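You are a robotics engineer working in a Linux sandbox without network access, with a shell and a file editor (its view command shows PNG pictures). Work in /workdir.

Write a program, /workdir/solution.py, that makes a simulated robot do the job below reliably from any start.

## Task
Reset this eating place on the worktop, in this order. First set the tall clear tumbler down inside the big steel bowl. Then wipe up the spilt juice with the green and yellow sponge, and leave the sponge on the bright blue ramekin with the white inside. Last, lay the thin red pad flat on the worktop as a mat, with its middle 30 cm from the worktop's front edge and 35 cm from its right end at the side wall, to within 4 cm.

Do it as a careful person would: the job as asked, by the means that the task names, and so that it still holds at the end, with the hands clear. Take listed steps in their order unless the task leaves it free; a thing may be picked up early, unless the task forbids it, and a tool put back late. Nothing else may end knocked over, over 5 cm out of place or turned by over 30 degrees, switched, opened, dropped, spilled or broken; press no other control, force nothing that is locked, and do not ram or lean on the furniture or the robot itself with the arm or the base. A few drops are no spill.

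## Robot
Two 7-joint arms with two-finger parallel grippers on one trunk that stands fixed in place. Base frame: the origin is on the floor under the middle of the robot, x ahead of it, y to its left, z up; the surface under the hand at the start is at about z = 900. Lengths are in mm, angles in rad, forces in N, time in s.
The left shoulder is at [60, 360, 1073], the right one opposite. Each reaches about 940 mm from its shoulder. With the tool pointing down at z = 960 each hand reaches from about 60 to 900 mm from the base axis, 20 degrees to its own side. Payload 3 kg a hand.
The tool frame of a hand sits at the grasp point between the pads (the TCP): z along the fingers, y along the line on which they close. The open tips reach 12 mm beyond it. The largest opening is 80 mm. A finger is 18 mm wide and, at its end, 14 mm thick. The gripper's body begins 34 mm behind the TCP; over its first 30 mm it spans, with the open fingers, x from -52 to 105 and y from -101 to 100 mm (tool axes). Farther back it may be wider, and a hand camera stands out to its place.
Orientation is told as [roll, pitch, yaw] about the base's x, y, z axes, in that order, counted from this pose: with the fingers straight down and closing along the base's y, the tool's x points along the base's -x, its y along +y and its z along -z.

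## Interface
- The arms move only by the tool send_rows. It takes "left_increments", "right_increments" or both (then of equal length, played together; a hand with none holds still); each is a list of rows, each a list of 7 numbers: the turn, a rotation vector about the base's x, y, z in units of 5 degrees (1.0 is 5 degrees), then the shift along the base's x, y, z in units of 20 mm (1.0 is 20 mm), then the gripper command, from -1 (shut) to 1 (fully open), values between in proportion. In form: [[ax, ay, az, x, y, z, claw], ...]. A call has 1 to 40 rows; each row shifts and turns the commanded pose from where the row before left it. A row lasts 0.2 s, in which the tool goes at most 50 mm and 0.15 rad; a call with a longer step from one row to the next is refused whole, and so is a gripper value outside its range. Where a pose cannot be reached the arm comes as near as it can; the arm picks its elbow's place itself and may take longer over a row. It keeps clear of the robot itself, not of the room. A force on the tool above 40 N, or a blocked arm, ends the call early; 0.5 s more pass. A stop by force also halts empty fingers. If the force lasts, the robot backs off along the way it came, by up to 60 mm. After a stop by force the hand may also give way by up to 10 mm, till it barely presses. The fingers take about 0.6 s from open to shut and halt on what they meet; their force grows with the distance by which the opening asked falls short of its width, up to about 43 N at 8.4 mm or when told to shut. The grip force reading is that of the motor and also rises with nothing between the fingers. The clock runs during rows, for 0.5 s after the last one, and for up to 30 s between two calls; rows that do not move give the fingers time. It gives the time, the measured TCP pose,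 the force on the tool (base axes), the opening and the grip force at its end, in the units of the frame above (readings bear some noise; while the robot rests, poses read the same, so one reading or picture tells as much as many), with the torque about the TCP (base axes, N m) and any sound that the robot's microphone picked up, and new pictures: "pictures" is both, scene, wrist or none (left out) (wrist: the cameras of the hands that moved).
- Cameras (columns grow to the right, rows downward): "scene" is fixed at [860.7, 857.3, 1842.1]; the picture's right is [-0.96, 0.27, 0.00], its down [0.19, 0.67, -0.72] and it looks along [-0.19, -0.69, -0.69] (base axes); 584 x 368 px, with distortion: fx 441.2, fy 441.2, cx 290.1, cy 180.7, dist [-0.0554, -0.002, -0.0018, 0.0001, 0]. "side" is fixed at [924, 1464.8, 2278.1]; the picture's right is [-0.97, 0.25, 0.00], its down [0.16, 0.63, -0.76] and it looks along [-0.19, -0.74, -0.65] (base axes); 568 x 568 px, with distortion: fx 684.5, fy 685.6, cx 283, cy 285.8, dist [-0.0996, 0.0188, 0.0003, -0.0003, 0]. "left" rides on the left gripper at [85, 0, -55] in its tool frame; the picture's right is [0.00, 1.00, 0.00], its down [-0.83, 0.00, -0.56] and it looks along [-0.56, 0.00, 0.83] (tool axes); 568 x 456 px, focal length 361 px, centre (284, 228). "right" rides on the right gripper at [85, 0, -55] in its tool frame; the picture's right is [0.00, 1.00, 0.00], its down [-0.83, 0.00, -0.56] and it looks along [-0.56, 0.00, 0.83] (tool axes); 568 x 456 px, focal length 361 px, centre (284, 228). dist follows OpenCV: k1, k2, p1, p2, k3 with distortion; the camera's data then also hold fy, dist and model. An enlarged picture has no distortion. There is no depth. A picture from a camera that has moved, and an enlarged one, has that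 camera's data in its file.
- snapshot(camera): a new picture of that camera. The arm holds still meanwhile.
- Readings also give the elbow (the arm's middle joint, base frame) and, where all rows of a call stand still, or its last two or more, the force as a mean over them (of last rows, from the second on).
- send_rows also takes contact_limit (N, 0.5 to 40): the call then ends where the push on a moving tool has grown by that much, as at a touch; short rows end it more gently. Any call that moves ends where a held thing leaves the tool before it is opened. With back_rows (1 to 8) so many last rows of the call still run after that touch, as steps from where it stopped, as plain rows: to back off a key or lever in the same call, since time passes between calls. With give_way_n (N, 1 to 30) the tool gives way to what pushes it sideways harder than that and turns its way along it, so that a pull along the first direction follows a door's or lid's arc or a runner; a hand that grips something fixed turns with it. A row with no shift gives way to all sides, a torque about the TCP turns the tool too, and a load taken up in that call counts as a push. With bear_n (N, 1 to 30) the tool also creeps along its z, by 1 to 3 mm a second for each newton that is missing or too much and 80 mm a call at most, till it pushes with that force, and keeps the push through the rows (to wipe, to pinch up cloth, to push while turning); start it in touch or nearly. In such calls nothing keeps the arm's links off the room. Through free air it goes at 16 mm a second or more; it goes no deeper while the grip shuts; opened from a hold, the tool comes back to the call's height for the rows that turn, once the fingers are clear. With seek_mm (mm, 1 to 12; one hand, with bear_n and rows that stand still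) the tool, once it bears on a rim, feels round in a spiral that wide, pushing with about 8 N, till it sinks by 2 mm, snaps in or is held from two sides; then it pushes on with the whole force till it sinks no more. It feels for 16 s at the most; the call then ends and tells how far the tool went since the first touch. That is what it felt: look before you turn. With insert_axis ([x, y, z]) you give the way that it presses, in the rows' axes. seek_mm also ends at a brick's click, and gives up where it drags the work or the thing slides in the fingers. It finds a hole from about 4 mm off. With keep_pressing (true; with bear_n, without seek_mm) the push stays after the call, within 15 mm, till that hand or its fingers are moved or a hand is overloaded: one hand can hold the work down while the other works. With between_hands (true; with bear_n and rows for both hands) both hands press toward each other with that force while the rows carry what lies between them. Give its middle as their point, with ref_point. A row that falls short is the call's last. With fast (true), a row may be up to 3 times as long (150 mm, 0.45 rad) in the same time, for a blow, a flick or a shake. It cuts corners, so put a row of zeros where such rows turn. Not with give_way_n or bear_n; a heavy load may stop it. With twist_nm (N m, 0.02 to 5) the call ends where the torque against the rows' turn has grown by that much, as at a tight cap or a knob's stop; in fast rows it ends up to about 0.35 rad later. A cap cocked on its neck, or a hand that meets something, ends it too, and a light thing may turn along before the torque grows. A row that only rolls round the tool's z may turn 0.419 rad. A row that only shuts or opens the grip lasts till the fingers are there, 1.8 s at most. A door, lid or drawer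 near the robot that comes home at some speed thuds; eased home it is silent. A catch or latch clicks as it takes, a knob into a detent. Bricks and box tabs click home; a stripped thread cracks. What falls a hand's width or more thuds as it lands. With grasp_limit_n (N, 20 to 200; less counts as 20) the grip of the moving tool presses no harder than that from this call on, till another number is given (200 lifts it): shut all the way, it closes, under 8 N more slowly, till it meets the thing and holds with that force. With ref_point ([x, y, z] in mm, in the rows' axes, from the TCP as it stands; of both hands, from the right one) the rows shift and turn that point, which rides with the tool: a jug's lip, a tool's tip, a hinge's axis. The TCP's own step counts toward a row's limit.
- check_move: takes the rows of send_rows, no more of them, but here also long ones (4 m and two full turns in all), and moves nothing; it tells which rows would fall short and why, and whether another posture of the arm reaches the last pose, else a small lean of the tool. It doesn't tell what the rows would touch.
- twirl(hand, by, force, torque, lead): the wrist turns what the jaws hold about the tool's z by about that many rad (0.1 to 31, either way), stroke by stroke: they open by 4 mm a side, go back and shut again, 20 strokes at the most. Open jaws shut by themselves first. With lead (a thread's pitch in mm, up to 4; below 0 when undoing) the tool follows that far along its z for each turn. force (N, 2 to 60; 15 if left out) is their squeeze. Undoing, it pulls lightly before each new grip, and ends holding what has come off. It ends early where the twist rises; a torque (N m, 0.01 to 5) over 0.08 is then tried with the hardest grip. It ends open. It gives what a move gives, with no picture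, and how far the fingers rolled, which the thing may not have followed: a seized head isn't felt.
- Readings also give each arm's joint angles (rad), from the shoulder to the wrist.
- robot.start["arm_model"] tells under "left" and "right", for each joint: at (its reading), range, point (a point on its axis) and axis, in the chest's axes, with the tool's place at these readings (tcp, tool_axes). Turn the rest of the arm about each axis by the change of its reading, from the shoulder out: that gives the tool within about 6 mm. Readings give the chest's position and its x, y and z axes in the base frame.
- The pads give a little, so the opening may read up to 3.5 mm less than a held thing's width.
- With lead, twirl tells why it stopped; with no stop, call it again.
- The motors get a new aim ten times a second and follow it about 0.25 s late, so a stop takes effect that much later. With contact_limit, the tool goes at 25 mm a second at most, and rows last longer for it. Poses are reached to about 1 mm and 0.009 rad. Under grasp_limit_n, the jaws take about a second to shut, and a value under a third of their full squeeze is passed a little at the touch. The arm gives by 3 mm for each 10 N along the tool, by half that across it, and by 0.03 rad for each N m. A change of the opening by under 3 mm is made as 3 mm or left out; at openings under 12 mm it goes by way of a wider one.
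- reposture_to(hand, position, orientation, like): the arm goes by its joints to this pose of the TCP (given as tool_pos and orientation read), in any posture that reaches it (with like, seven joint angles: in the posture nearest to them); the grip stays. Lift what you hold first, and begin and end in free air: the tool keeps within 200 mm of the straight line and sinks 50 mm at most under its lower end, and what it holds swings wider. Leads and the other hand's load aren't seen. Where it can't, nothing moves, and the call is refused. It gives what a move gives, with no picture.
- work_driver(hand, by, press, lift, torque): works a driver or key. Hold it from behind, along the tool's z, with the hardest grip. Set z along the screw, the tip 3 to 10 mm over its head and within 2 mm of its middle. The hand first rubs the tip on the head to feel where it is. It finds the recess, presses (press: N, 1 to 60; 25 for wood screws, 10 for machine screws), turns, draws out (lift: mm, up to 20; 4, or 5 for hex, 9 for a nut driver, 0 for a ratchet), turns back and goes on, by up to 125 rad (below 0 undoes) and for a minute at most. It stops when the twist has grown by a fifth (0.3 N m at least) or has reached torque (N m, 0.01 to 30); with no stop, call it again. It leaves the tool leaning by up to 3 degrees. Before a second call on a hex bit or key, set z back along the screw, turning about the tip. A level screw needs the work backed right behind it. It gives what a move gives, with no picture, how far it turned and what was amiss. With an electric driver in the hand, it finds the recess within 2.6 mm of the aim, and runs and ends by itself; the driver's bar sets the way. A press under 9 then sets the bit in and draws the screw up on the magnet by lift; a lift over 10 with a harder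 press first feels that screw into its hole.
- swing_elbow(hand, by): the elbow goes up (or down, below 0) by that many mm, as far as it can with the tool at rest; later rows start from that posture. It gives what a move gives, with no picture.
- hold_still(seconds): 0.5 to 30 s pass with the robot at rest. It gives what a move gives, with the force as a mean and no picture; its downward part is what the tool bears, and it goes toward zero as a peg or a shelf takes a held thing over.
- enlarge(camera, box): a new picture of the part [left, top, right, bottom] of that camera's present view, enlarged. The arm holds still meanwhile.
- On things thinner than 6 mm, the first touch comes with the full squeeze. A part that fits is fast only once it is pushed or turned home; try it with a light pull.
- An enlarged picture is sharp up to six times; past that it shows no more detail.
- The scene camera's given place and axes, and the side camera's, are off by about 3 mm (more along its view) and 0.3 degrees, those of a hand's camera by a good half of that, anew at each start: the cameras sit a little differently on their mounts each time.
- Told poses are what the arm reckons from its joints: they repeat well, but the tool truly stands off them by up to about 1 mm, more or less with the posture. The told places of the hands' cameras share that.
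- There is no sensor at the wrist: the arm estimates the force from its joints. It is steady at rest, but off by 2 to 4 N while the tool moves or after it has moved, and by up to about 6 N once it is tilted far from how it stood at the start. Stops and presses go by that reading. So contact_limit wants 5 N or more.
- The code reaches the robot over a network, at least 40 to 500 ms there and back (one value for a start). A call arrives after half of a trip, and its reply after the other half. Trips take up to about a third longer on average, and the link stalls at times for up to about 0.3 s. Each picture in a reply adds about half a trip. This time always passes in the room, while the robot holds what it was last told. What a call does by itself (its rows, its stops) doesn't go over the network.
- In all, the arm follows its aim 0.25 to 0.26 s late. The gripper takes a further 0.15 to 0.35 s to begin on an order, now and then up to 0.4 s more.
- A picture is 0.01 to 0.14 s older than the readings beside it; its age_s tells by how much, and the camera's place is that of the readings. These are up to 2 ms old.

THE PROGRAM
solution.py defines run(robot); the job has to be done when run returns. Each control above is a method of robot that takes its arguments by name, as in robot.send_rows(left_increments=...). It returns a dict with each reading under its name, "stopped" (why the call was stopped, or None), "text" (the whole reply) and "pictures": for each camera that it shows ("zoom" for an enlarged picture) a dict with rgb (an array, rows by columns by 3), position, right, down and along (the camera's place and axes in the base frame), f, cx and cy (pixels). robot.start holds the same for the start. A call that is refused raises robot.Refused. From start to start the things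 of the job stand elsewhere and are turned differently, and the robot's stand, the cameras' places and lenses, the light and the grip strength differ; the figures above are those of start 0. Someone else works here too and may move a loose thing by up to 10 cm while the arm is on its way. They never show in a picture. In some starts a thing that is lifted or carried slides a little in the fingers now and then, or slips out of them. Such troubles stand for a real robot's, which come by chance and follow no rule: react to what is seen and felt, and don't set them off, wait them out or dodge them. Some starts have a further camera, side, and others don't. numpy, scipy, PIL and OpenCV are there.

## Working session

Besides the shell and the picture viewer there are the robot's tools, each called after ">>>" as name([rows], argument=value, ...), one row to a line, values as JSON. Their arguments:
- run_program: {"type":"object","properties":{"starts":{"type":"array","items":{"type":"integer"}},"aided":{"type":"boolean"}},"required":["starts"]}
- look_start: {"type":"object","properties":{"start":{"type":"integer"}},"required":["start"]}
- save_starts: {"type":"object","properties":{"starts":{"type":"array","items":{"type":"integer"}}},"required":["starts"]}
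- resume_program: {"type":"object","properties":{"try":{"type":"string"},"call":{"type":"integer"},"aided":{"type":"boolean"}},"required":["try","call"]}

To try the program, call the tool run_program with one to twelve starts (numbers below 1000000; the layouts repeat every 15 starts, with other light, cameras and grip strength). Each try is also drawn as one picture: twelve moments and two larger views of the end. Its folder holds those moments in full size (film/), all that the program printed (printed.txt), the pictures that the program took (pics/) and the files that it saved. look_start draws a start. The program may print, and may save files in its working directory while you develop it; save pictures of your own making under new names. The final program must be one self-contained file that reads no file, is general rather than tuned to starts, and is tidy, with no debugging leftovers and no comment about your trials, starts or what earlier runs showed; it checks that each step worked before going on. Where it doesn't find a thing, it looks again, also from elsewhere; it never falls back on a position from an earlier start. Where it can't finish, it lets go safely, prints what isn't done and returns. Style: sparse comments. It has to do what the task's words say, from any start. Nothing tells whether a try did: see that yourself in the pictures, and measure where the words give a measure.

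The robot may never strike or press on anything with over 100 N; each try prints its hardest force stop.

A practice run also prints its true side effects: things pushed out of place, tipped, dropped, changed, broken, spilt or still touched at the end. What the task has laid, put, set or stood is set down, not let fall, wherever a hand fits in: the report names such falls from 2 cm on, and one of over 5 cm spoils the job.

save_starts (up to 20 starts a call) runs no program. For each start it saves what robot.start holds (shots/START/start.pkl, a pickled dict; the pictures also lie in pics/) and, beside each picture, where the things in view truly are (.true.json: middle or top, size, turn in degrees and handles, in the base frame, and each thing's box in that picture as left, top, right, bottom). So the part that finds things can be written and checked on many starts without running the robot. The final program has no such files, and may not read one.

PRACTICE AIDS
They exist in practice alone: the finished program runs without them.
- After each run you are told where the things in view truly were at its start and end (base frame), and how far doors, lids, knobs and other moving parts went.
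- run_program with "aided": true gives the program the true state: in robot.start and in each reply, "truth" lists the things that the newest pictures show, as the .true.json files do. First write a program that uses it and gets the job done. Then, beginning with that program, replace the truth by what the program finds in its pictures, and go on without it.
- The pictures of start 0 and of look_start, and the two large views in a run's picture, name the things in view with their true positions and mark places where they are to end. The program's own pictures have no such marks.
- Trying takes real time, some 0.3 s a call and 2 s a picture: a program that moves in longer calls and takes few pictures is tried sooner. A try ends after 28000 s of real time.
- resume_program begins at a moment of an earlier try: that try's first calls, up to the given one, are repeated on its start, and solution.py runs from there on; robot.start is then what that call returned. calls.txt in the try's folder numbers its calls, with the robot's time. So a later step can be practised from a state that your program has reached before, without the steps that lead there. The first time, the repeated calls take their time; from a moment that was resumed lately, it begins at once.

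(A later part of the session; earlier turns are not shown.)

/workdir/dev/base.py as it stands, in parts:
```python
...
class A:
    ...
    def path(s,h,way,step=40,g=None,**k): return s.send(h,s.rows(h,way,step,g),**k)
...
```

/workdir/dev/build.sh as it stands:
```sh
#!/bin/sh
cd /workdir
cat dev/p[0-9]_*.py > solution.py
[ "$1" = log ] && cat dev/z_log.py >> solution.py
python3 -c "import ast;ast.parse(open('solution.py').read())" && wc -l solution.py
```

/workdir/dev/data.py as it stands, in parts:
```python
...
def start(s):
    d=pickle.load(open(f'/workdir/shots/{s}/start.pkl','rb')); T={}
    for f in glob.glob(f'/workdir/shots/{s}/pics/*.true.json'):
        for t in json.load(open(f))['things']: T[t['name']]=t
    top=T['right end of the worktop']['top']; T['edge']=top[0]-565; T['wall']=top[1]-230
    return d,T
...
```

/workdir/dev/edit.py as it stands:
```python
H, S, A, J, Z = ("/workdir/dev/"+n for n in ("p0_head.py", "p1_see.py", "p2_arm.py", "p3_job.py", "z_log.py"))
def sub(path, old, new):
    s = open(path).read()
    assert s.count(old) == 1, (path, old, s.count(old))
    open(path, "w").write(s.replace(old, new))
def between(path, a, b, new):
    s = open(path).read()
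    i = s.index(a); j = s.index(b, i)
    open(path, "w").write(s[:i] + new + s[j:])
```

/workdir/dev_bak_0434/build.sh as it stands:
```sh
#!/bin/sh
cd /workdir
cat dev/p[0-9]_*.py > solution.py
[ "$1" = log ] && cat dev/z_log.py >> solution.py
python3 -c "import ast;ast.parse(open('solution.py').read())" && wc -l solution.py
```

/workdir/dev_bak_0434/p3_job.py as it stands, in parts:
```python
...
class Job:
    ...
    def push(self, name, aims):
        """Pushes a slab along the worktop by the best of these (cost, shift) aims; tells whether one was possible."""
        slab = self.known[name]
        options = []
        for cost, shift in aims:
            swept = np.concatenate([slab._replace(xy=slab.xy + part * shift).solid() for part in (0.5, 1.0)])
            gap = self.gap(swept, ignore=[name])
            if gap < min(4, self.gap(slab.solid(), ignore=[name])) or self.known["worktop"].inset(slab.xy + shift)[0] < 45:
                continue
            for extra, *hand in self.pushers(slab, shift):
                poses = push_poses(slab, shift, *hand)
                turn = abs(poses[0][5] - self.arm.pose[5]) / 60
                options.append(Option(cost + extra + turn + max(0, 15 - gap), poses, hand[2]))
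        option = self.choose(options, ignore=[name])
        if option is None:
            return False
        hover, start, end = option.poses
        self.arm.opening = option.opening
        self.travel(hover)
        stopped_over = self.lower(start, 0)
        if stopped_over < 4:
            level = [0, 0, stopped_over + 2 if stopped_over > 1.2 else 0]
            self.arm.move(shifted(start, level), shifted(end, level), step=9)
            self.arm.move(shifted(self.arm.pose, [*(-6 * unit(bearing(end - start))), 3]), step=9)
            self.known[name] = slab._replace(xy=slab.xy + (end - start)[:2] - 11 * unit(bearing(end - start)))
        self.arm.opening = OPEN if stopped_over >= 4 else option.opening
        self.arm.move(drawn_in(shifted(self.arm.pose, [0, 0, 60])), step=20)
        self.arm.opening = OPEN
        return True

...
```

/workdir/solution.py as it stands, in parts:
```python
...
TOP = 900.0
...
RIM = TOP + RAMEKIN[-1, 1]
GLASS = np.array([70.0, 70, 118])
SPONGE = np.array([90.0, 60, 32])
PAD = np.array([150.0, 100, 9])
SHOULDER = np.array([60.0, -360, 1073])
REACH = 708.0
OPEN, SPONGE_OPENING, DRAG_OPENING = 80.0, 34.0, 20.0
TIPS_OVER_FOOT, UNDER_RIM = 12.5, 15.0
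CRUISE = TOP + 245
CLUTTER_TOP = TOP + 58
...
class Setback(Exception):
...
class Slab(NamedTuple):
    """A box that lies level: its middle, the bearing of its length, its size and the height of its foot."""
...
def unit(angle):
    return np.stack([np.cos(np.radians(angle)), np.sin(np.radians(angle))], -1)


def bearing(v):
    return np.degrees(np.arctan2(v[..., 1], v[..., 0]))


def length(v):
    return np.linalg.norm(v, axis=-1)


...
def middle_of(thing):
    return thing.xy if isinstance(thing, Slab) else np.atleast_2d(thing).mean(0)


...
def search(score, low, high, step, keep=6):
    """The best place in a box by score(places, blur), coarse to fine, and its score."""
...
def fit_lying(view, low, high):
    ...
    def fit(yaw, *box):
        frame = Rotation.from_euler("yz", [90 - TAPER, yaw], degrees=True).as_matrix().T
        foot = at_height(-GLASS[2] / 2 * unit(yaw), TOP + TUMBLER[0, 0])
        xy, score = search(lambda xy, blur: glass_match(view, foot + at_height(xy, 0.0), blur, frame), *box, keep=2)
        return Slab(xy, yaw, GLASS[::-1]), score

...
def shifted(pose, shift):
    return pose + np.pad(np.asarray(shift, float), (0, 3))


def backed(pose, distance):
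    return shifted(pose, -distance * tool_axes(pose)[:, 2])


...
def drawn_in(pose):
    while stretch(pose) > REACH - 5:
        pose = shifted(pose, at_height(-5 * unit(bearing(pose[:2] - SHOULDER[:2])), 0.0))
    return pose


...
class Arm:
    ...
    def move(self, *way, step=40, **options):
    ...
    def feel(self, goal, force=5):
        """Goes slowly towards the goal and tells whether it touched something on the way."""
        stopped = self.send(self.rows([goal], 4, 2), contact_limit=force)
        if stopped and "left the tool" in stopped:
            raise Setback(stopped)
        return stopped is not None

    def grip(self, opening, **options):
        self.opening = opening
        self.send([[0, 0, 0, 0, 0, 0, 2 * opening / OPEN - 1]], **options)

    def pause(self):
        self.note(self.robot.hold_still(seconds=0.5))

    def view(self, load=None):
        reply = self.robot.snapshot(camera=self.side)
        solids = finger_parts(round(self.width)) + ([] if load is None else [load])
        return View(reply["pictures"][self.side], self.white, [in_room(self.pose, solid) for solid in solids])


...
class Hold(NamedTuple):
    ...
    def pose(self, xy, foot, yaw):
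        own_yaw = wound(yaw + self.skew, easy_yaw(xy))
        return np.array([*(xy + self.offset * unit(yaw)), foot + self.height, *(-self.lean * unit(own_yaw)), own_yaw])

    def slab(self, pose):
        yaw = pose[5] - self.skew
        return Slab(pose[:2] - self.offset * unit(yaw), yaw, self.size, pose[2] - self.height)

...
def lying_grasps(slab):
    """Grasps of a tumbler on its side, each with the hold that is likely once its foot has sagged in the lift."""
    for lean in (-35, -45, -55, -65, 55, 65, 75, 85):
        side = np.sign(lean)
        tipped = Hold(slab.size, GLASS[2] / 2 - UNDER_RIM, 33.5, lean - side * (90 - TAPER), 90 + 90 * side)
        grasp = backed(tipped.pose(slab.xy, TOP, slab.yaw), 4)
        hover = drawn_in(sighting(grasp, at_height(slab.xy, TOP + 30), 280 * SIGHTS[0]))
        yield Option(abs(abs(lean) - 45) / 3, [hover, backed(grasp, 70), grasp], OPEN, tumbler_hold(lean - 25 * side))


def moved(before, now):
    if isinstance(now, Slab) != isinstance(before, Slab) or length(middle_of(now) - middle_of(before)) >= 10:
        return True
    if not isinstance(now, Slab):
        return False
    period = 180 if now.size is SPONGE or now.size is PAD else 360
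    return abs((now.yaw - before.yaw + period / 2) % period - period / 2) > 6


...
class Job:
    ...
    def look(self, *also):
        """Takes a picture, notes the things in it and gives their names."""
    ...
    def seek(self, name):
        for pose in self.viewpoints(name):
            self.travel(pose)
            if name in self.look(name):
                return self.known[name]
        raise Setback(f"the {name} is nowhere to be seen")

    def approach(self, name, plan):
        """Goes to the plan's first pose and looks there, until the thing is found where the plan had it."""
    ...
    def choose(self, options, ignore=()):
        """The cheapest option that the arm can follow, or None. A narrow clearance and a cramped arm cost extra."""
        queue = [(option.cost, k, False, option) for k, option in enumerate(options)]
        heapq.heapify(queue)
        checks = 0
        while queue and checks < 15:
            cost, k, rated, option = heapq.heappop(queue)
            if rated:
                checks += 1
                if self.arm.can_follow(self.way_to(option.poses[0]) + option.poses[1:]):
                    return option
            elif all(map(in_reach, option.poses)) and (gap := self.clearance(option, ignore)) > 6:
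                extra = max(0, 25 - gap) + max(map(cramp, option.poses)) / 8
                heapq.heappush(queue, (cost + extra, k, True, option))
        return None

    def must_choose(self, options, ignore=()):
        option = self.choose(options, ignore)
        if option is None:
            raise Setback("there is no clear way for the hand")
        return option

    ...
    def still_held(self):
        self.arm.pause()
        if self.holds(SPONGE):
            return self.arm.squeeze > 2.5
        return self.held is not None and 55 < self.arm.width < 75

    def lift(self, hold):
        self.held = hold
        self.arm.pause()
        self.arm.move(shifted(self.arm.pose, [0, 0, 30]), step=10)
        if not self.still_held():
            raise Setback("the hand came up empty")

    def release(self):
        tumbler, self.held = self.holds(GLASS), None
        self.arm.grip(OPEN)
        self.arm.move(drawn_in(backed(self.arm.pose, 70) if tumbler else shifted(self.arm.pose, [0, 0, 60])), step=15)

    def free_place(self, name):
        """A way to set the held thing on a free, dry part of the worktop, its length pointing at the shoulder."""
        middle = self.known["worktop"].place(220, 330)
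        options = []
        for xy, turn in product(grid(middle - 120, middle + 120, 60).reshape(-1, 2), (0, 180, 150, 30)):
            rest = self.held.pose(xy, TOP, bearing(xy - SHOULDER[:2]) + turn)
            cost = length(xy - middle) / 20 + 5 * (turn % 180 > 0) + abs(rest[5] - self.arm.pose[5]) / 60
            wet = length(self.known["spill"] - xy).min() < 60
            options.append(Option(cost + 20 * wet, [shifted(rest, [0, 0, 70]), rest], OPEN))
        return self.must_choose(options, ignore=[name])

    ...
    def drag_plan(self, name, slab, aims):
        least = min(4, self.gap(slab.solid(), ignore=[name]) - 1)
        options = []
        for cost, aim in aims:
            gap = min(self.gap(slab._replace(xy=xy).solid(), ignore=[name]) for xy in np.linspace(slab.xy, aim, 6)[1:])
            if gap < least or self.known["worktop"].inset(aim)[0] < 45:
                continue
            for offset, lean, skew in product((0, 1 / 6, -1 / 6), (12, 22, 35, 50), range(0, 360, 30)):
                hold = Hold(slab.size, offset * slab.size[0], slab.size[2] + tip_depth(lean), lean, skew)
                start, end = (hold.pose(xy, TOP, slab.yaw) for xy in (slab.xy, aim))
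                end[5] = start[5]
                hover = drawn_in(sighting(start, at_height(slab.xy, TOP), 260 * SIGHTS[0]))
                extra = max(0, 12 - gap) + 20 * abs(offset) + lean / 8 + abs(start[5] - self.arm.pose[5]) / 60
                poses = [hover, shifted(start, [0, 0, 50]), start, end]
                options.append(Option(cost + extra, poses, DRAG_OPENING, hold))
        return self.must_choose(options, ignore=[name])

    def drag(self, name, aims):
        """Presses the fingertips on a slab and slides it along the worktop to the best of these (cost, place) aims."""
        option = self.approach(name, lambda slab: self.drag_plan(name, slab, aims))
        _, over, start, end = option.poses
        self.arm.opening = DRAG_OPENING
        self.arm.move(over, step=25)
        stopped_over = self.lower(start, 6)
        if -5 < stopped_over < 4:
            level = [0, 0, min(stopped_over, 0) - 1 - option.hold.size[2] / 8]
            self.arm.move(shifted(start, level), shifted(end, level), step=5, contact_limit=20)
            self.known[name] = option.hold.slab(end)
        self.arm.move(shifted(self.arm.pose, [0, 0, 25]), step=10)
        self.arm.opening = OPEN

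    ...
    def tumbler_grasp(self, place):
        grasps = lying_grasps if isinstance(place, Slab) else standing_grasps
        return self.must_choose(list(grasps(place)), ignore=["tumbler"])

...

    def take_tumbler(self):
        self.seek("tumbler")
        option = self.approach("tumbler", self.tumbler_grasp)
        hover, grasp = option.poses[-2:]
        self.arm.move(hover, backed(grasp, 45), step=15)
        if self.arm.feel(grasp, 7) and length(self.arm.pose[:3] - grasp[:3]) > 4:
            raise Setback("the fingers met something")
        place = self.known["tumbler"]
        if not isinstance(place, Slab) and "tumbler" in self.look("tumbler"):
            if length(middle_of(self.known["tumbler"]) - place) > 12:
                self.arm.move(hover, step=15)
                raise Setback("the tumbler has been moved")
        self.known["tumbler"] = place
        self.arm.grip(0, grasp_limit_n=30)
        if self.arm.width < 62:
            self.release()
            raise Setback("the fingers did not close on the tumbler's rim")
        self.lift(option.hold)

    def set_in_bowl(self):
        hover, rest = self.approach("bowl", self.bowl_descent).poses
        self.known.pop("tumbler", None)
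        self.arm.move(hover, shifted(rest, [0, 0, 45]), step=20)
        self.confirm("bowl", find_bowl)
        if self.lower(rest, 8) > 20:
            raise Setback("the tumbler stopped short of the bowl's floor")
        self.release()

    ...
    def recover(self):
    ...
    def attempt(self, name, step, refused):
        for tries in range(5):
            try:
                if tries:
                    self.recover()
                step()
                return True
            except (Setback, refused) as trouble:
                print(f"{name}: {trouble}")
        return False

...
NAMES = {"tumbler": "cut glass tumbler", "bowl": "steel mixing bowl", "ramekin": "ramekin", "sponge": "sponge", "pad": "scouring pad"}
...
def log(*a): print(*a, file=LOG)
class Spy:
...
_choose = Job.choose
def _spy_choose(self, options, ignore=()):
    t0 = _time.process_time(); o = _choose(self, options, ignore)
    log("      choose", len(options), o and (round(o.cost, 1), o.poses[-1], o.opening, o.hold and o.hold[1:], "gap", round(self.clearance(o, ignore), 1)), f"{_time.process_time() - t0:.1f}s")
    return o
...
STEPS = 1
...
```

```bash
cd /workdir && cat > /tmp/e5.py <<'EOF'
import sys; sys.path.insert(0,'/workdir/dev')
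from edit import *
sub(H, "GLASS = np.array([70.0, 70, 118])\n", "GLASS, LYING_GLASS = np.array([70.0, 70, 118]), np.array([118.0, 62, 60])\n")
sub(H, "TIPS_OVER_FOOT, UNDER_RIM = 12.5, 15.0\n", 'DRAG_PRESS = {"pad": 2.1, "sponge": 5.0, "tumbler": 1.0}\nTIPS_OVER_FOOT, UNDER_RIM = 12.5, 15.0\n')
sub(S, "Slab(xy, yaw, GLASS[::-1])", "Slab(xy, yaw, LYING_GLASS)")
sub(J, "period = 180 if now.size is SPONGE or now.size is PAD else 360", "period = 360 if now.size is LYING_GLASS else 180")
sub(J, "level = [0, 0, min(stopped_over, 0) - 1 - option.hold.size[2] / 8]", "level = [0, 0, min(stopped_over, 0) - DRAG_PRESS[name]]")
sub(J, '''        options = []
        for cost, aim in aims:
''', '''        skews = [skew for skew in range(0, 360, 30) if name != "tumbler" or abs(skew % 180 - 90) > 45]
        options = []
        for cost, aim in aims:
''')
sub(J, "(12, 22, 35, 50), range(0, 360, 30)):", "(12, 22, 35, 50), skews):")
sub(J, "return self.held is not None and 55 < self.arm.width < 75", "return self.held is not None and 63 < self.arm.width < 75")
sub(J, '''        queue = [(option.cost''', '''        queue = [(option.cost''')
sub(J, "self.must_choose(list(grasps(place)), ignore", "self.must_choose(grasps(place), ignore")
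sub(J, "grasp = backed(tipped.pose(slab.xy, TOP, slab.yaw), 4)", "grasp = backed(tipped.pose(slab.xy, TOP, slab.yaw), 5)")
between(J, "    def take_tumbler(", "    def set_in_bowl(", '''    def draw_tumbler_in(self):
        """Slides a tumbler that lies on its side towards the shoulder."""
        xy = self.known["tumbler"].xy
        shifts = product((60, 120, 180), (0, 25, -25))
        inward = bearing(SHOULDER[:2] - xy)
        self.drag("tumbler", [(abs(turn) / 5 - far / 10, xy + far * unit(inward + turn)) for far, turn in shifts])
        self.seek("tumbler")

    def take_tumbler(self):
        place = self.seek("tumbler")
        if isinstance(place, Slab) and not self.choose(lying_grasps(place), ignore=["tumbler"]):
            self.draw_tumbler_in()
        option = self.approach("tumbler", self.tumbler_grasp)
        place, (hover, grasp) = self.known["tumbler"], option.poses[-2:]
        lying = isinstance(place, Slab)
        self.arm.move(hover, backed(grasp, 45), step=15)
        if self.arm.feel(grasp, 7) and length(self.arm.pose[:3] - grasp[:3]) > (12 if lying else 4):
            raise Setback("the fingers met something")
        if not lying and "tumbler" in self.look("tumbler") and moved(place, self.known["tumbler"], 12):
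            self.arm.move(hover, step=15)
            raise Setback("the tumbler has been moved")
        self.arm.grip(0, grasp_limit_n=30)
        if self.arm.width < 63:
            self.release()
            raise Setback("the fingers did not close on the tumbler's rim")
        self.lift(option.hold)

''')
sub(J, '''def moved(before, now):
    if isinstance(now, Slab) != isinstance(before, Slab) or length(middle_of(now) - middle_of(before)) >= 10:''',
'''def moved(before, now, by=10):
    if isinstance(now, Slab) != isinstance(before, Slab) or length(middle_of(now) - middle_of(before)) > by:''')
sub(J, "for tries in range(5):", "for tries in range(6):")
sub(Z, '''    t0 = _time.process_time(); o = _choose(self, options, ignore)''', '''    options = list(options); t0 = _time.process_time(); o = _choose(self, options, ignore)''')
EOF
python3 /tmp/e5.py && cat > dev/fall.py <<'EOF'
import sys,glob,re
for r in sorted(glob.glob(f'/workdir/runs/{sys.argv[1]}_start*')):
    out=[]; on=False; tilt=None
    for l in open(r+'/log.txt'):
        if 'DROPPED' in l:
            on=True; m=re.search(r"'centre': (\[.*?\]).*'tilt': (\d+)",l) or re.search(r"'centre': (\[.*?\])()",l); out.append(f'DROP {m[1]} {m[2]}')
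        if '== wipe' in l: on=False
        if not on: continue
        if 'truth moved cut' in l: tilt=l.split()[-1]
        if l.startswith('!!'): out.append(l.strip()[:48])
        elif 'held lean' in l: out.append(' '.join(l.split()[1:])+f' truetilt {tilt}')
        elif "look ('tumbler" in l:
            m=re.search(r"tumbler(\(yaw.*?\))?\[(.*?)\]",l); out.append(((m[1] or 'up')+'%.0f'%sum(float(x)**2 for x in m[2].split())**.5) if m else 'none')
        elif 'grasp_limit' in l: out.append('grip '+re.search(r' w (\S+)',l)[1])
        elif "'contact_limit': 20" in l: out.append('drag')
        elif 'stands in' in l: out.append('ring '+l.split()[-1][:5])
    print(r.split('/')[-1], '; '.join(out))
EOF
cat > dev/r5.py <<'EOF'


def run(robot):
    spy = Spy(robot); job = Job(spy)
    job.attempt("survey", job.survey, robot.Refused)
    job.attempt("take", job.take_tumbler, robot.Refused)
    rng = np.random.default_rng(int(abs(robot.start["right_tool_pos"][0] * 1000 + robot.start["left_tool_pos"][1] * 10)))
    arm = job.arm; hold = job.held
    xy = job.known["tumbler"]; way = unit(bearing(job.known["bowl"] - xy) + rng.uniform(-10, 50))
    goal = hold.pose(xy + rng.uniform(20, 80) * way, TOP + rng.uniform(70, 110), arm.pose[5]); goal[3:5] += 26 * unit(rng.uniform(0, 360))
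    try:
        arm.move(shifted(arm.pose, [0, 0, 40]), drawn_in(goal), step=30)
    except Setback as e: print(e)
    arm.grip(OPEN); job.held = None; arm.pause(); arm.pause(); arm.view()
    log("DROPPED", spy.truth[NAMES["tumbler"]])
    job.recover()
    steps = (("tumbler", job.move_tumbler), ("wipe", job.wipe_juice), ("park", job.park_sponge), ("pad", job.lay_pad))
    for name, step in steps[:STEPS]:
        ok = job.attempt(name, step, robot.Refused); print(name, ok)
        if not ok: break
    job.attempt("clear", job.withdraw, robot.Refused)
EOF
sh dev/build.sh log && echo "STEPS = 1" >> solution.py && cat dev/r5.py >> solution.py
```

```text
1273 solution.py
```

>>> run_program(starts=[165,167,173,169,171,172,174,175], aided=true)

```text
start 165: the program ran to its end; ended at 263 s after 135 calls; force stops 0; side effects: sponge was laid on the spill, not wiped over it; picture: runs/034_start165/film.png
truly, at the start (base frame, mm): cut glass tumbler middle [756.0, -277.0, 959.0], turned 153.0 degrees; steel mixing bowl middle [508.0, 276.0, 953.0], turned -77.0 degrees; sponge middle [571.0, 74.0, 916.0]; ramekin middle [700.0, 20.0, 923.0], turned -90.0 degrees; scouring pad middle [537.0, -334.0, 905.0], turned 161.0 degrees; right end of the worktop top [965.0, -320.0, 900.0], turned -90.0 degrees; oil bottle cap middle [820.0, 285.0, 1113.0], turned -80.0 degrees; yellow egg separator middle [720.0, 138.0, 944.0], turned -115.0 degrees; clean floral bowl middle [730.0, 160.0, 928.0], turned -90.0 degrees
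truly, at the end (base frame, mm): cut glass tumbler middle [507.0, 272.0, 962.0], turned -45.0 degrees; steel mixing bowl middle [508.0, 276.0, 953.0], turned -77.0 degrees; sponge middle [571.0, 74.0, 916.0]; ramekin middle [700.0, 20.0, 923.0], turned -90.0 degrees; scouring pad middle [537.0, -334.0, 905.0], turned 161.0 degrees; right end of the worktop top [965.0, -320.0, 900.0], turned -90.0 degrees
truly, parts that move: dial turns from 0 (shut) to 355 (open) degrees: 0 at the start, 0 to 0 on the way, 0 at the end; kitchen scale tare button slides from 0 (shut) to 2 (open) mm: -0 at the start, -0 to -0 on the way, -0 at the end
tumbler: stopped in row 4 (right hand): the held thing left the tool; the commanded pose is now the measured one
tumbler True

start 167: the program ran to its end; ended at 595 s after 235 calls; force stops 0; side effects: sponge was laid on the spill, not wiped over it; picture: runs/034_start167/film.png
truly, at the start (base frame, mm): cut glass tumbler middle [898.0, -296.0, 959.0], turned -146.0 degrees; steel mixing bowl middle [541.0, 168.0, 953.0], turned 94.0 degrees; sponge middle [534.0, -37.0, 916.0]; ramekin middle [750.0, 20.0, 923.0], turned -90.0 degrees; scouring pad middle [714.0, -360.0, 905.0], turned -113.0 degrees; right end of the worktop top [1015.0, -320.0, 900.0], turned -90.0 degrees; oil bottle cap middle [870.0, 285.0, 1113.0], turned -80.0 degrees; yellow egg separator middle [770.0, 138.0, 944.0], turned -115.0 degrees; clean floral bowl middle [780.0, 160.0, 928.0], turned -90.0 degrees
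truly, at the end (base frame, mm): cut glass tumbler middle [539.0, 166.0, 962.0], turned -177.0 degrees; steel mixing bowl middle [541.0, 168.0, 953.0], turned 94.0 degrees; sponge middle [534.0, -37.0, 916.0]; ramekin middle [750.0, 20.0, 923.0], turned -90.0 degrees; scouring pad middle [714.0, -360.0, 905.0], turned -113.0 degrees; right end of the worktop top [1015.0, -320.0, 900.0], turned -90.0 degrees
truly, parts that move: dial turns from 0 (shut) to 355 (open) degrees: 0 at the start, 0 to 0 on the way, 0 at the end; kitchen scale tare button slides from 0 (shut) to 2 (open) mm: -0 at the start, -0 to -0 on the way, -0 at the end
tumbler: there is no clear way for the hand
tumbler: there is no clear way for the hand
tumbler: there is no clear way for the hand
tumbler: there is no clear way for the hand
tumbler True

start 173: the program ran to its end; ended at 276 s after 120 calls; force stops 0; side effects: sponge was laid on the spill, not wiped over it; picture: runs/034_start173/film.png
truly, at the start (base frame, mm): cut glass tumbler middle [811.0, -203.0, 959.0], turned -128.0 degrees; steel mixing bowl middle [530.0, 170.0, 953.0], turned -90.0 degrees; sponge middle [535.0, 6.0, 916.0]; ramekin middle [700.0, 20.0, 923.0], turned -90.0 degrees; scouring pad middle [484.0, -248.0, 905.0], turned 3.0 degrees; right end of the worktop top [965.0, -320.0, 900.0], turned -90.0 degrees; yellow egg separator middle [720.0, 138.0, 944.0], turned -115.0 degrees; oil bottle cap middle [820.0, 285.0, 1113.0], turned -80.0 degrees; clean floral bowl middle [730.0, 160.0, 928.0], turned -90.0 degrees; salt pot middle [700.0, 285.0, 920.0], turned -90.0 degrees; oil bottle middle [820.0, 285.0, 1009.0], turned -80.0 degrees; lemon juice jug middle [715.0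, 395.0, 940.0], turned 110.0 degrees
truly, at the end (base frame, mm): cut glass tumbler middle [531.0, 171.0, 962.0], turned 0.0 degrees; steel mixing bowl middle [530.0, 170.0, 953.0], turned -90.0 degrees; sponge middle [535.0, 6.0, 916.0]; ramekin middle [700.0, 20.0, 923.0], turned -90.0 degrees; scouring pad middle [484.0, -248.0, 905.0], turned 3.0 degrees; right end of the worktop top [965.0, -320.0, 900.0], turned -90.0 degrees
truly, parts that move: dial turns from 0 (shut) to 355 (open) degrees: 0 at the start, 0 to 0 on the way, 0 at the end; kitchen scale tare button slides from 0 (shut) to 2 (open) mm: -0 at the start, -0 to -0 on the way, -0 at the end
tumbler True

start 169: the program ran to its end; ended at 489 s after 190 calls; force stops 0; side effects: sponge was laid on the spill, not wiped over it; picture: runs/034_start169/film.png
truly, at the start (base frame, mm): cut glass tumbler middle [881.0, -288.0, 959.0], turned 40.0 degrees; steel mixing bowl middle [580.0, 170.0, 953.0], turned -90.0 degrees; sponge middle [548.0, -54.0, 916.0]; ramekin middle [750.0, 20.0, 923.0], turned -90.0 degrees; scouring pad middle [548.0, -359.0, 905.0], turned 143.0 degrees; right end of the worktop top [1015.0, -320.0, 900.0], turned -90.0 degrees
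truly, at the end (base frame, mm): cut glass tumbler middle [577.0, 166.0, 962.0], turned -84.0 degrees; steel mixing bowl middle [580.0, 170.0, 953.0], turned -90.0 degrees; sponge middle [548.0, -54.0, 916.0]; ramekin middle [750.0, 20.0, 923.0], turned -90.0 degrees; scouring pad middle [548.0, -359.0, 905.0], turned 143.0 degrees; right end of the worktop top [1015.0, -320.0, 900.0], turned -90.0 degrees
truly, parts that move: dial turns from 0 (shut) to 355 (open) degrees: 0 at the start, 0 to 0 on the way, 0 at the end; kitchen scale tare button slides from 0 (shut) to 2 (open) mm: -0 at the start, -0 to -0 on the way, -0 at the end
tumbler: there is no clear way for the hand
tumbler: there is no clear way for the hand
tumbler: there is no clear way for the hand
tumbler True

start 171: the program ran to its end; ended at 185 s after 107 calls; force stops 0; side effects: sponge was laid on the spill, not wiped over it; picture: runs/034_start171/film.png
truly, at the start (base frame, mm): cut glass tumbler middle [705.0, -389.0, 959.0], turned -168.0 degrees; steel mixing bowl middle [530.0, 120.0, 953.0], turned -90.0 degrees; sponge middle [603.0, -92.0, 916.0]; ramekin middle [766.0, -111.0, 923.0], turned -170.0 degrees; scouring pad middle [536.0, -400.0, 905.0], turned -2.0 degrees; right end of the worktop top [965.0, -370.0, 900.0], turned -90.0 degrees; oil bottle cap middle [820.0, 235.0, 1113.0], turned -80.0 degrees; yellow egg separator middle [720.0, 88.0, 944.0], turned -115.0 degrees; clean floral bowl middle [730.0, 110.0, 928.0], turned -90.0 degrees; salt pot middle [700.0, 235.0, 920.0], turned -90.0 degrees; oil bottle middle [820.0, 235.0, 1009.0], turned -80.0 degrees; lemon juice jug middle [715.0, 345.0, 940.0], turned 110.0 degrees
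truly, at the end (base frame, mm): cut glass tumbler middle [528.0, 116.0, 962.0], turned -126.0 degrees; steel mixing bowl middle [530.0, 120.0, 953.0], turned -90.0 degrees; sponge middle [603.0, -92.0, 916.0]; ramekin middle [766.0, -111.0, 923.0], turned -170.0 degrees; scouring pad middle [536.0, -400.0, 905.0], turned -2.0 degrees; right end of the worktop top [965.0, -370.0, 900.0], turned -90.0 degrees
truly, parts that move: dial turns from 0 (shut) to 355 (open) degrees: 0 at the start, 0 to 0 on the way, 0 at the end; kitchen scale tare button slides from 0 (shut) to 2 (open) mm: -0 at the start, -0 to -0 on the way, -0 at the end
tumbler True

start 172: the program ran to its end; ended at 242 s after 118 calls; force stops 0; side effects: sponge was laid on the spill, not wiped over it; picture: runs/034_start172/film.png
truly, at the start (base frame, mm): cut glass tumbler middle [826.0, -238.0, 959.0], turned 76.0 degrees; steel mixing bowl middle [580.0, 170.0, 953.0], turned -90.0 degrees; sponge middle [541.0, -8.0, 916.0]; ramekin middle [849.0, -34.0, 923.0], turned -88.0 degrees; scouring pad middle [520.0, -264.0, 905.0], turned 66.0 degrees; right end of the worktop top [1015.0, -320.0, 900.0], turned -90.0 degrees; yellow egg separator middle [770.0, 138.0, 944.0], turned -115.0 degrees; oil bottle cap middle [870.0, 285.0, 1113.0], turned -80.0 degrees; clean floral bowl middle [780.0, 160.0, 928.0], turned -90.0 degrees; salt pot middle [750.0, 285.0, 920.0], turned -90.0 degrees
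truly, at the end (base frame, mm): cut glass tumbler middle [578.0, 164.0, 962.0], turned 133.0 degrees; steel mixing bowl middle [580.0, 170.0, 953.0], turned -90.0 degrees; sponge middle [541.0, -8.0, 916.0]; ramekin middle [849.0, -34.0, 923.0], turned -88.0 degrees; scouring pad middle [520.0, -264.0, 905.0], turned 66.0 degrees; right end of the worktop top [1015.0, -320.0, 900.0], turned -90.0 degrees
truly, parts that move: dial turns from 0 (shut) to 355 (open) degrees: 0 at the start, 0 to 0 on the way, 0 at the end; kitchen scale tare button slides from 0 (shut) to 2 (open) mm: -0 at the start, -0 to -0 on the way, -0 at the end
tumbler True

start 174: the program ran to its end; ended at 286 s after 112 calls; force stops 0; side effects: sponge was laid on the spill, not wiped over it; picture: runs/034_start174/film.png
truly, at the start (base frame, mm): cut glass tumbler middle [803.0, -354.0, 959.0], turned 80.0 degrees; steel mixing bowl middle [503.0, 247.0, 953.0], turned 164.0 degrees; sponge middle [455.0, -89.0, 916.0]; ramekin middle [700.0, -30.0, 923.0], turned -90.0 degrees; scouring pad middle [467.0, -474.0, 905.0], turned -49.0 degrees; right end of the worktop top [965.0, -370.0, 900.0], turned -90.0 degrees; oil bottle cap middle [820.0, 235.0, 1113.0], turned -80.0 degrees; yellow egg separator middle [720.0, 88.0, 944.0], turned -115.0 degrees; clean floral bowl middle [730.0, 110.0, 928.0], turned -90.0 degrees; salt pot middle [700.0, 235.0, 920.0], turned -90.0 degrees; oil bottle middle [820.0, 235.0, 1009.0], turned -80.0 degrees; lemon juice jug middle [715.0, 345.0, 940.0], turned 110.0 degrees
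truly, at the end (base frame, mm): cut glass tumbler middle [502.0, 241.0, 962.0], turned 168.0 degrees; steel mixing bowl middle [503.0, 247.0, 953.0], turned 164.0 degrees; sponge middle [455.0, -89.0, 916.0]; ramekin middle [700.0, -30.0, 923.0], turned -90.0 degrees; scouring pad middle [467.0, -474.0, 905.0], turned -49.0 degrees; right end of the worktop top [965.0, -370.0, 900.0], turned -90.0 degrees
truly, parts that move: dial turns from 0 (shut) to 355 (open) degrees: 0 at the start, 0 to 0 on the way, 0 at the end; kitchen scale tare button slides from 0 (shut) to 2 (open) mm: -0 at the start, -0 to -0 on the way, -0 at the end
tumbler True

start 175: the program ran to its end; ended at 124 s after 73 calls; force stops 0; side effects: sponge was laid on the spill, not wiped over it; picture: runs/034_start175/film.png
truly, at the start (base frame, mm): cut glass tumbler middle [778.0, -183.0, 959.0], turned -123.0 degrees; steel mixing bowl middle [562.0, 175.0, 953.0], turned -90.0 degrees; sponge middle [571.0, -15.0, 916.0]; ramekin middle [750.0, 20.0, 923.0], turned -90.0 degrees; scouring pad middle [555.0, -437.0, 905.0], turned -32.0 degrees; right end of the worktop top [1015.0, -320.0, 900.0], turned -90.0 degrees; oil bottle cap middle [870.0, 285.0, 1113.0], turned -80.0 degrees; yellow egg separator middle [770.0, 138.0, 944.0], turned -115.0 degrees; clean floral bowl middle [780.0, 160.0, 928.0], turned -90.0 degrees; salt pot middle [750.0, 285.0, 920.0], turned -90.0 degrees
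truly, at the end (base frame, mm): cut glass tumbler middle [559.0, 170.0, 962.0], turned -92.0 degrees; steel mixing bowl middle [562.0, 175.0, 953.0], turned -90.0 degrees; sponge middle [571.0, -15.0, 916.0]; ramekin middle [750.0, 20.0, 923.0], turned -90.0 degrees; scouring pad middle [555.0, -437.0, 905.0], turned -32.0 degrees; right end of the worktop top [1015.0, -320.0, 900.0], turned -90.0 degrees
truly, parts that move: dial turns from 0 (shut) to 355 (open) degrees: 0 at the start, 0 to 0 on the way, 0 at the end; kitchen scale tare button slides from 0 (shut) to 2 (open) mm: -0 at the start, -0 to -0 on the way, -0 at the end
tumbler True
```

```bash
cd /workdir && python3 dev/fall.py 034
```

```text
034_start165 DROP [620.0, -146.0, 932.0] 87; none; (yaw 132)3; (yaw 132)3; grip 68.0; lean -60 hand -30 truetilt 25; lean -57 hand -60 truetilt 5; up2; up2; up2; grip 68.9; !! stopped in row 4 (right hand): the held thing; up1; up2; up2; grip 67.9; ring 0.114
034_start167 DROP [946.0, -135.0, 932.0] 87; (yaw 52)2; (yaw 52)4; drag; drag; (yaw 52)3; !! there is no clear way for the hand; (yaw 52)2; (yaw 52)2; drag; drag; none; (yaw 50)3; !! there is no clear way for the hand; (yaw 50)1; (yaw 50)2; drag; drag; none; (yaw 50)3; !! there is no clear way for the hand; (yaw 50)1; (yaw 50)2; drag; drag; (yaw 50)2; !! there is no clear way for the hand; (yaw 52)3; (yaw 50)1; drag; drag; (yaw 50)1; (yaw 52)1; grip 68.7; lean -8 hand -40 truetilt 30; lean -6 hand -8 truetilt 3; up2; up3; up3; up1; up1; grip 68.4; ring 0.083
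034_start169 DROP [936.0, -195.0, 932.0] 87; (yaw 34)3; (yaw 34)3; drag; drag; none; (yaw 34)4; !! there is no clear way for the hand; (yaw 34)2; (yaw 34)3; drag; drag; none; (yaw 32)4; !! there is no clear way for the hand; (yaw 32)2; (yaw 30)2; drag; drag; (yaw 28)2; !! there is no clear way for the hand; (yaw 28)2; (yaw 28)1; drag; drag; (yaw 28)3; (yaw 26)2; grip 68.2; lean 64 hand 60 truetilt 7; up1; up3; up1; grip 67.7; ring 0.100
034_start171 DROP [790.0, -334.0, 932.0] 87; (yaw 6)4; (yaw 6)3; grip 69.2; lean 32 hand 60 truetilt 19; lean 32 hand 32 truetilt 9; up3; up3; up3; grip 68.8; ring 0.103
034_start172 DROP [715.0, -123.0, 932.0] 87; none; (yaw 166)5; (yaw 342)7; (yaw 168)1; (yaw 168)2; grip 69.2; lean 0 hand -20 truetilt 18; lean -1 hand 0 truetilt 5; up2; up1; up3; grip 69.2; ring 0.101
034_start173 DROP [840.0, -220.0, 932.0] 87; (yaw 318)2; (yaw 318)2; drag; drag; (yaw 316)1; (yaw 316)2; grip 68.6; lean 23 hand 60 truetilt 33; lean 25 hand 23 truetilt 4; up2; up2; up1; grip 69.0; ring 0.080
034_start174 DROP [661.0, -376.0, 932.0] 87; none; none; none; none; (yaw 198)1; (yaw 196)2; grip 68.3; lean 10 hand 40 truetilt 27; lean 13 hand 10 truetilt 6; up1; up2; up3; grip 69.0; ring 0.113
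034_start175 DROP [709.0, -186.0, 959.0] 0; up3; up1; up2; grip 69.0; ring 0.098
```

```bash
cd /workdir && for s in 167 169; do awk '/DROPPED/{f=1} f' runs/034_start$s/log.txt | grep -A1 "contact_limit\|choose [0-9][0-9][0-9]" | grep -v "^--\|check\|picture\|rows [0-9]* {} " | sed 's/np.float64//g; s/ el \[.*q3 [-0-9.]*//' | cut -c1-190 | head -17; done
```

```text
      choose 648 ((-8.4), array([ 771. , -180.7,  974.6,   46.4,   18.7,  202. ]), 20.0, ((0.0), (74.60785130430928), 50, 150), 'gap', (65.7)) 0.0s
 58 t=113.3 r rows 8 {'contact_limit': 5} [949.8, -134.0, 977.9] [  -0.   50. -158.] F [1.1, 1.3, 2.9] w 19.7 gf 0.0 stopped in row 8 (right hand): the force on the tool changed by as much a
 59 t=121.2 r rows 36 {'contact_limit': 20} [780.7, -174.7, 974.1] [   0.   50. -158.] F [1.5, 2.1, 3.2] w 19.7 gf 0.0  
      truth moved cut glass tumbler [947.0, -135.0, 932.0] -> [891.0, -162.0, 931.0] tilt 87
 60 t=122.1 r rows 1 {'contact_limit': 20} [775.2, -177.0, 972.9] [   0.   50. -158.] F [1.5, 2.5, 2.8] w 19.7 gf 0.0  
      choose 576 ((-11.9), array([ 717.1, -204.6,  974.5,   20.4,    8.2,  202. ]), 20.0, ((0.0), (74.49766559554466), 22, 150), 'gap', (82.4)) 0.0s
 85 t=192.0 r rows 7 {'contact_limit': 5} [893.5, -161.5, 976.3] [  -0.   22. -158.] F [-0.9, -1.1, 3.8] w 19.7 gf 0.1 stopped in row 7 (right hand): the force on the tool changed by as much
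 86 t=199.9 r rows 36 {'contact_limit': 20} [722.8, -203.8, 973.5] [   0.   22. -158.] F [1.0, 1.2, 2.2] w 19.7 gf 0.0  
      truth moved cut glass tumbler [891.0, -162.0, 931.0] -> [862.0, -165.0, 931.0] tilt 87
 87 t=200.8 r rows 1 {'contact_limit': 20} [717.5, -203.2, 973.0] [   0.   22. -158.] F [2.0, 1.2, 2.1] w 19.7 gf 0.0  
      choose 576 ((-11.9), array([ 687.6, -208. ,  974.5,   20.7,    7.5,  200. ]), 20.0, ((0.0), (74.49766559554466), 22, 150), 'gap', (74.8)) 0.0s
112 t=282.6 r rows 7 {'contact_limit': 5} [863.3, -165.0, 976.3] [   0.   22. -160.] F [0.3, -0.4, 3.1] w 19.7 gf 0.1 stopped in row 7 (right hand): the force on the tool changed by as much 
113 t=290.5 r rows 36 {'contact_limit': 20} [692.6, -205.9, 973.9] [   0.   22. -160.] F [1.4, 1.6, 2.6] w 19.7 gf 0.1  
      truth moved cut glass tumbler [862.0, -165.0, 931.0] -> [845.0, -170.0, 932.0] tilt 87
114 t=291.4 r rows 1 {'contact_limit': 20} [689.8, -206.4, 972.8] [   0.   22. -160.] F [0.2, 0.8, 3.0] w 19.7 gf 0.2  
      choose 504 ((-13.2), array([ 670.4, -212.7,  973.6,   11.3,    4.1,  200. ]), 20.0, ((0.0), (73.6089764261655), 12, 150), 'gap', (73.6)) 0.0s
139 t=376.5 r rows 7 {'contact_limit': 5} [847.4, -168.8, 975.9] [   0.   12. -160.] F [-0.3, -0.7, 3.4] w 20.3 gf 0.1 stopped in row 7 (right hand): the force on the tool changed by as much
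      choose 648 ((-10.6), array([ 756.6, -229.6,  975. ,   34.9,    2.4,  184. ]), 20.0, ((0.0), (74.99201245862731), 35, 150), 'gap', (84.0)) 0.0s
 51 t=101.0 r rows 7 {'contact_limit': 5} [938.3, -194.2, 978.2] [   0.   35. -176.] F [-3.2, -2.1, -0.7] w 19.6 gf 0.0 stopped in row 7 (right hand): the force on the tool changed by as muc
      truth moved cut glass tumbler [936.0, -195.0, 932.0] -> [935.0, -192.0, 931.0] tilt 87
 52 t=108.8 r rows 36 {'contact_limit': 20} [767.3, -224.4, 974.0] [   0.   35. -176.] F [-0.2, -0.6, -1.3] w 19.7 gf 0.0  
      truth moved cut glass tumbler [935.0, -192.0, 931.0] -> [909.0, -194.0, 931.0] tilt 87
 53 t=109.7 r rows 1 {'contact_limit': 20} [761.6, -226.5, 973.6] [  -0.   35. -176.] F [-0.5, -0.7, -2.1] w 19.7 gf 0.0  
      choose 648 ((-10.6), array([ 731.1, -229.8,  975. ,   34.9,    2.4,  184. ]), 20.0, ((0.0), (74.99201245862731), 35, 150), 'gap', (84.0)) 0.0s
 79 t=184.2 r rows 7 {'contact_limit': 5} [911.1, -192.2, 977.2] [  -0.   35. -176.] F [-1.5, -2.4, -1.2] w 20.2 gf 0.3 stopped in row 7 (right hand): the force on the tool changed by as muc
 80 t=192.1 r rows 36 {'contact_limit': 20} [743.3, -225.6, 974.0] [   0.   35. -176.] F [-1.2, -0.8, -1.2] w 20.0 gf 0.1  
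      truth moved cut glass tumbler [909.0, -194.0, 931.0] -> [863.0, -199.0, 931.0] tilt 87
 81 t=193.1 r rows 2 {'contact_limit': 20} [734.9, -225.5, 974.1] [   0.   35. -176.] F [-0.9, -1.4, -1.8] w 20.0 gf 0.0  
      choose 648 ((-13.5), array([ 685.3, -235.2,  973.6,   12. ,    0.4,  182. ]), 20.0, ((0.0), (73.6089764261655), 12, 150), 'gap', (104.3)) 0.0s
106 t=273.4 r rows 7 {'contact_limit': 5} [864.9, -198.5, 975.4] [   0.   12. -178.] F [-0.6, 0.0, 1.2] w 20.2 gf 0.1 stopped in row 7 (right hand): the force on the tool changed by as much 
107 t=281.3 r rows 36 {'contact_limit': 20} [697.8, -233.9, 974.2] [  -0.   12. -178.] F [2.6, 0.1, 2.4] w 20.2 gf 0.1  
      truth moved cut glass tumbler [863.0, -199.0, 931.0] -> [715.0, -239.0, 932.0] tilt 87
108 t=282.3 r rows 2 {'contact_limit': 20} [688.6, -234.2, 973.9] [   0.   12. -178.] F [1.7, 1.4, 5.0] w 20.0 gf 0.1  
      truth moved cut glass tumbler [715.0, -239.0, 932.0] -> [707.0, -241.0, 932.0] tilt 87
```

```bash
cd /workdir && cat > /tmp/e6.py <<'EOF'
import sys; sys.path.insert(0,'/workdir/dev')
from edit import *
sub(H, "np.array([118.0, 62, 60])", "np.array([118.0, 62, 57])")
sub(H, 'OPEN, SPONGE_OPENING, DRAG_OPENING = 80.0, 34.0, 20.0\n', 'OPEN, SPONGE_OPENING = 80.0, 34.0\n')
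sub(H, 'DRAG_PRESS = {"pad": 2.1, "sponge": 5.0, "tumbler": 1.0}\n',
 'DRAG_OPENING = {"pad": 20.0, "sponge": 20.0, "tumbler": 34.0}\nDRAG_PRESS = {"pad": 2.1, "sponge": 5.0, "tumbler": 2.0}\n')
sub(J, '''        skews = [skew for skew in range(0, 360, 30) if name != "tumbler" or abs(skew % 180 - 90) > 45]
''', '''        skews = range(0, 360, 180 if name == "tumbler" else 30)
''')
sub(J, "poses, DRAG_OPENING, hold))", "poses, DRAG_OPENING[name], hold))")
sub(J, "self.arm.opening = DRAG_OPENING\n", "self.arm.opening = option.opening\n")
between(J, "    def draw_tumbler_in(", "        option = self.approach(\"tumbler\"", '''    def free_tumbler(self):
        """Slides a tumbler that lies on its side lengthwise, to where the arm reaches it more easily."""
        slab = self.known["tumbler"]
        aims = [slab.xy + distance * unit(slab.yaw) for distance in (-180, -120, -60, 60, 120, 180)]
        self.drag("tumbler", [(abs(length(aim - SHOULDER[:2]) - 660) / 5, aim) for aim in aims])

    def take_tumbler(self):
        for _ in range(3):
            place = self.seek("tumbler")
            if not isinstance(place, Slab) or self.choose(lying_grasps(place), ignore=["tumbler"]):
                break
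            self.free_tumbler()
''')
EOF
python3 /tmp/e6.py && sh dev/build.sh log && echo "STEPS = 4" >> solution.py && cat dev/r5.py >> solution.py
```

```text
1274 solution.py
```

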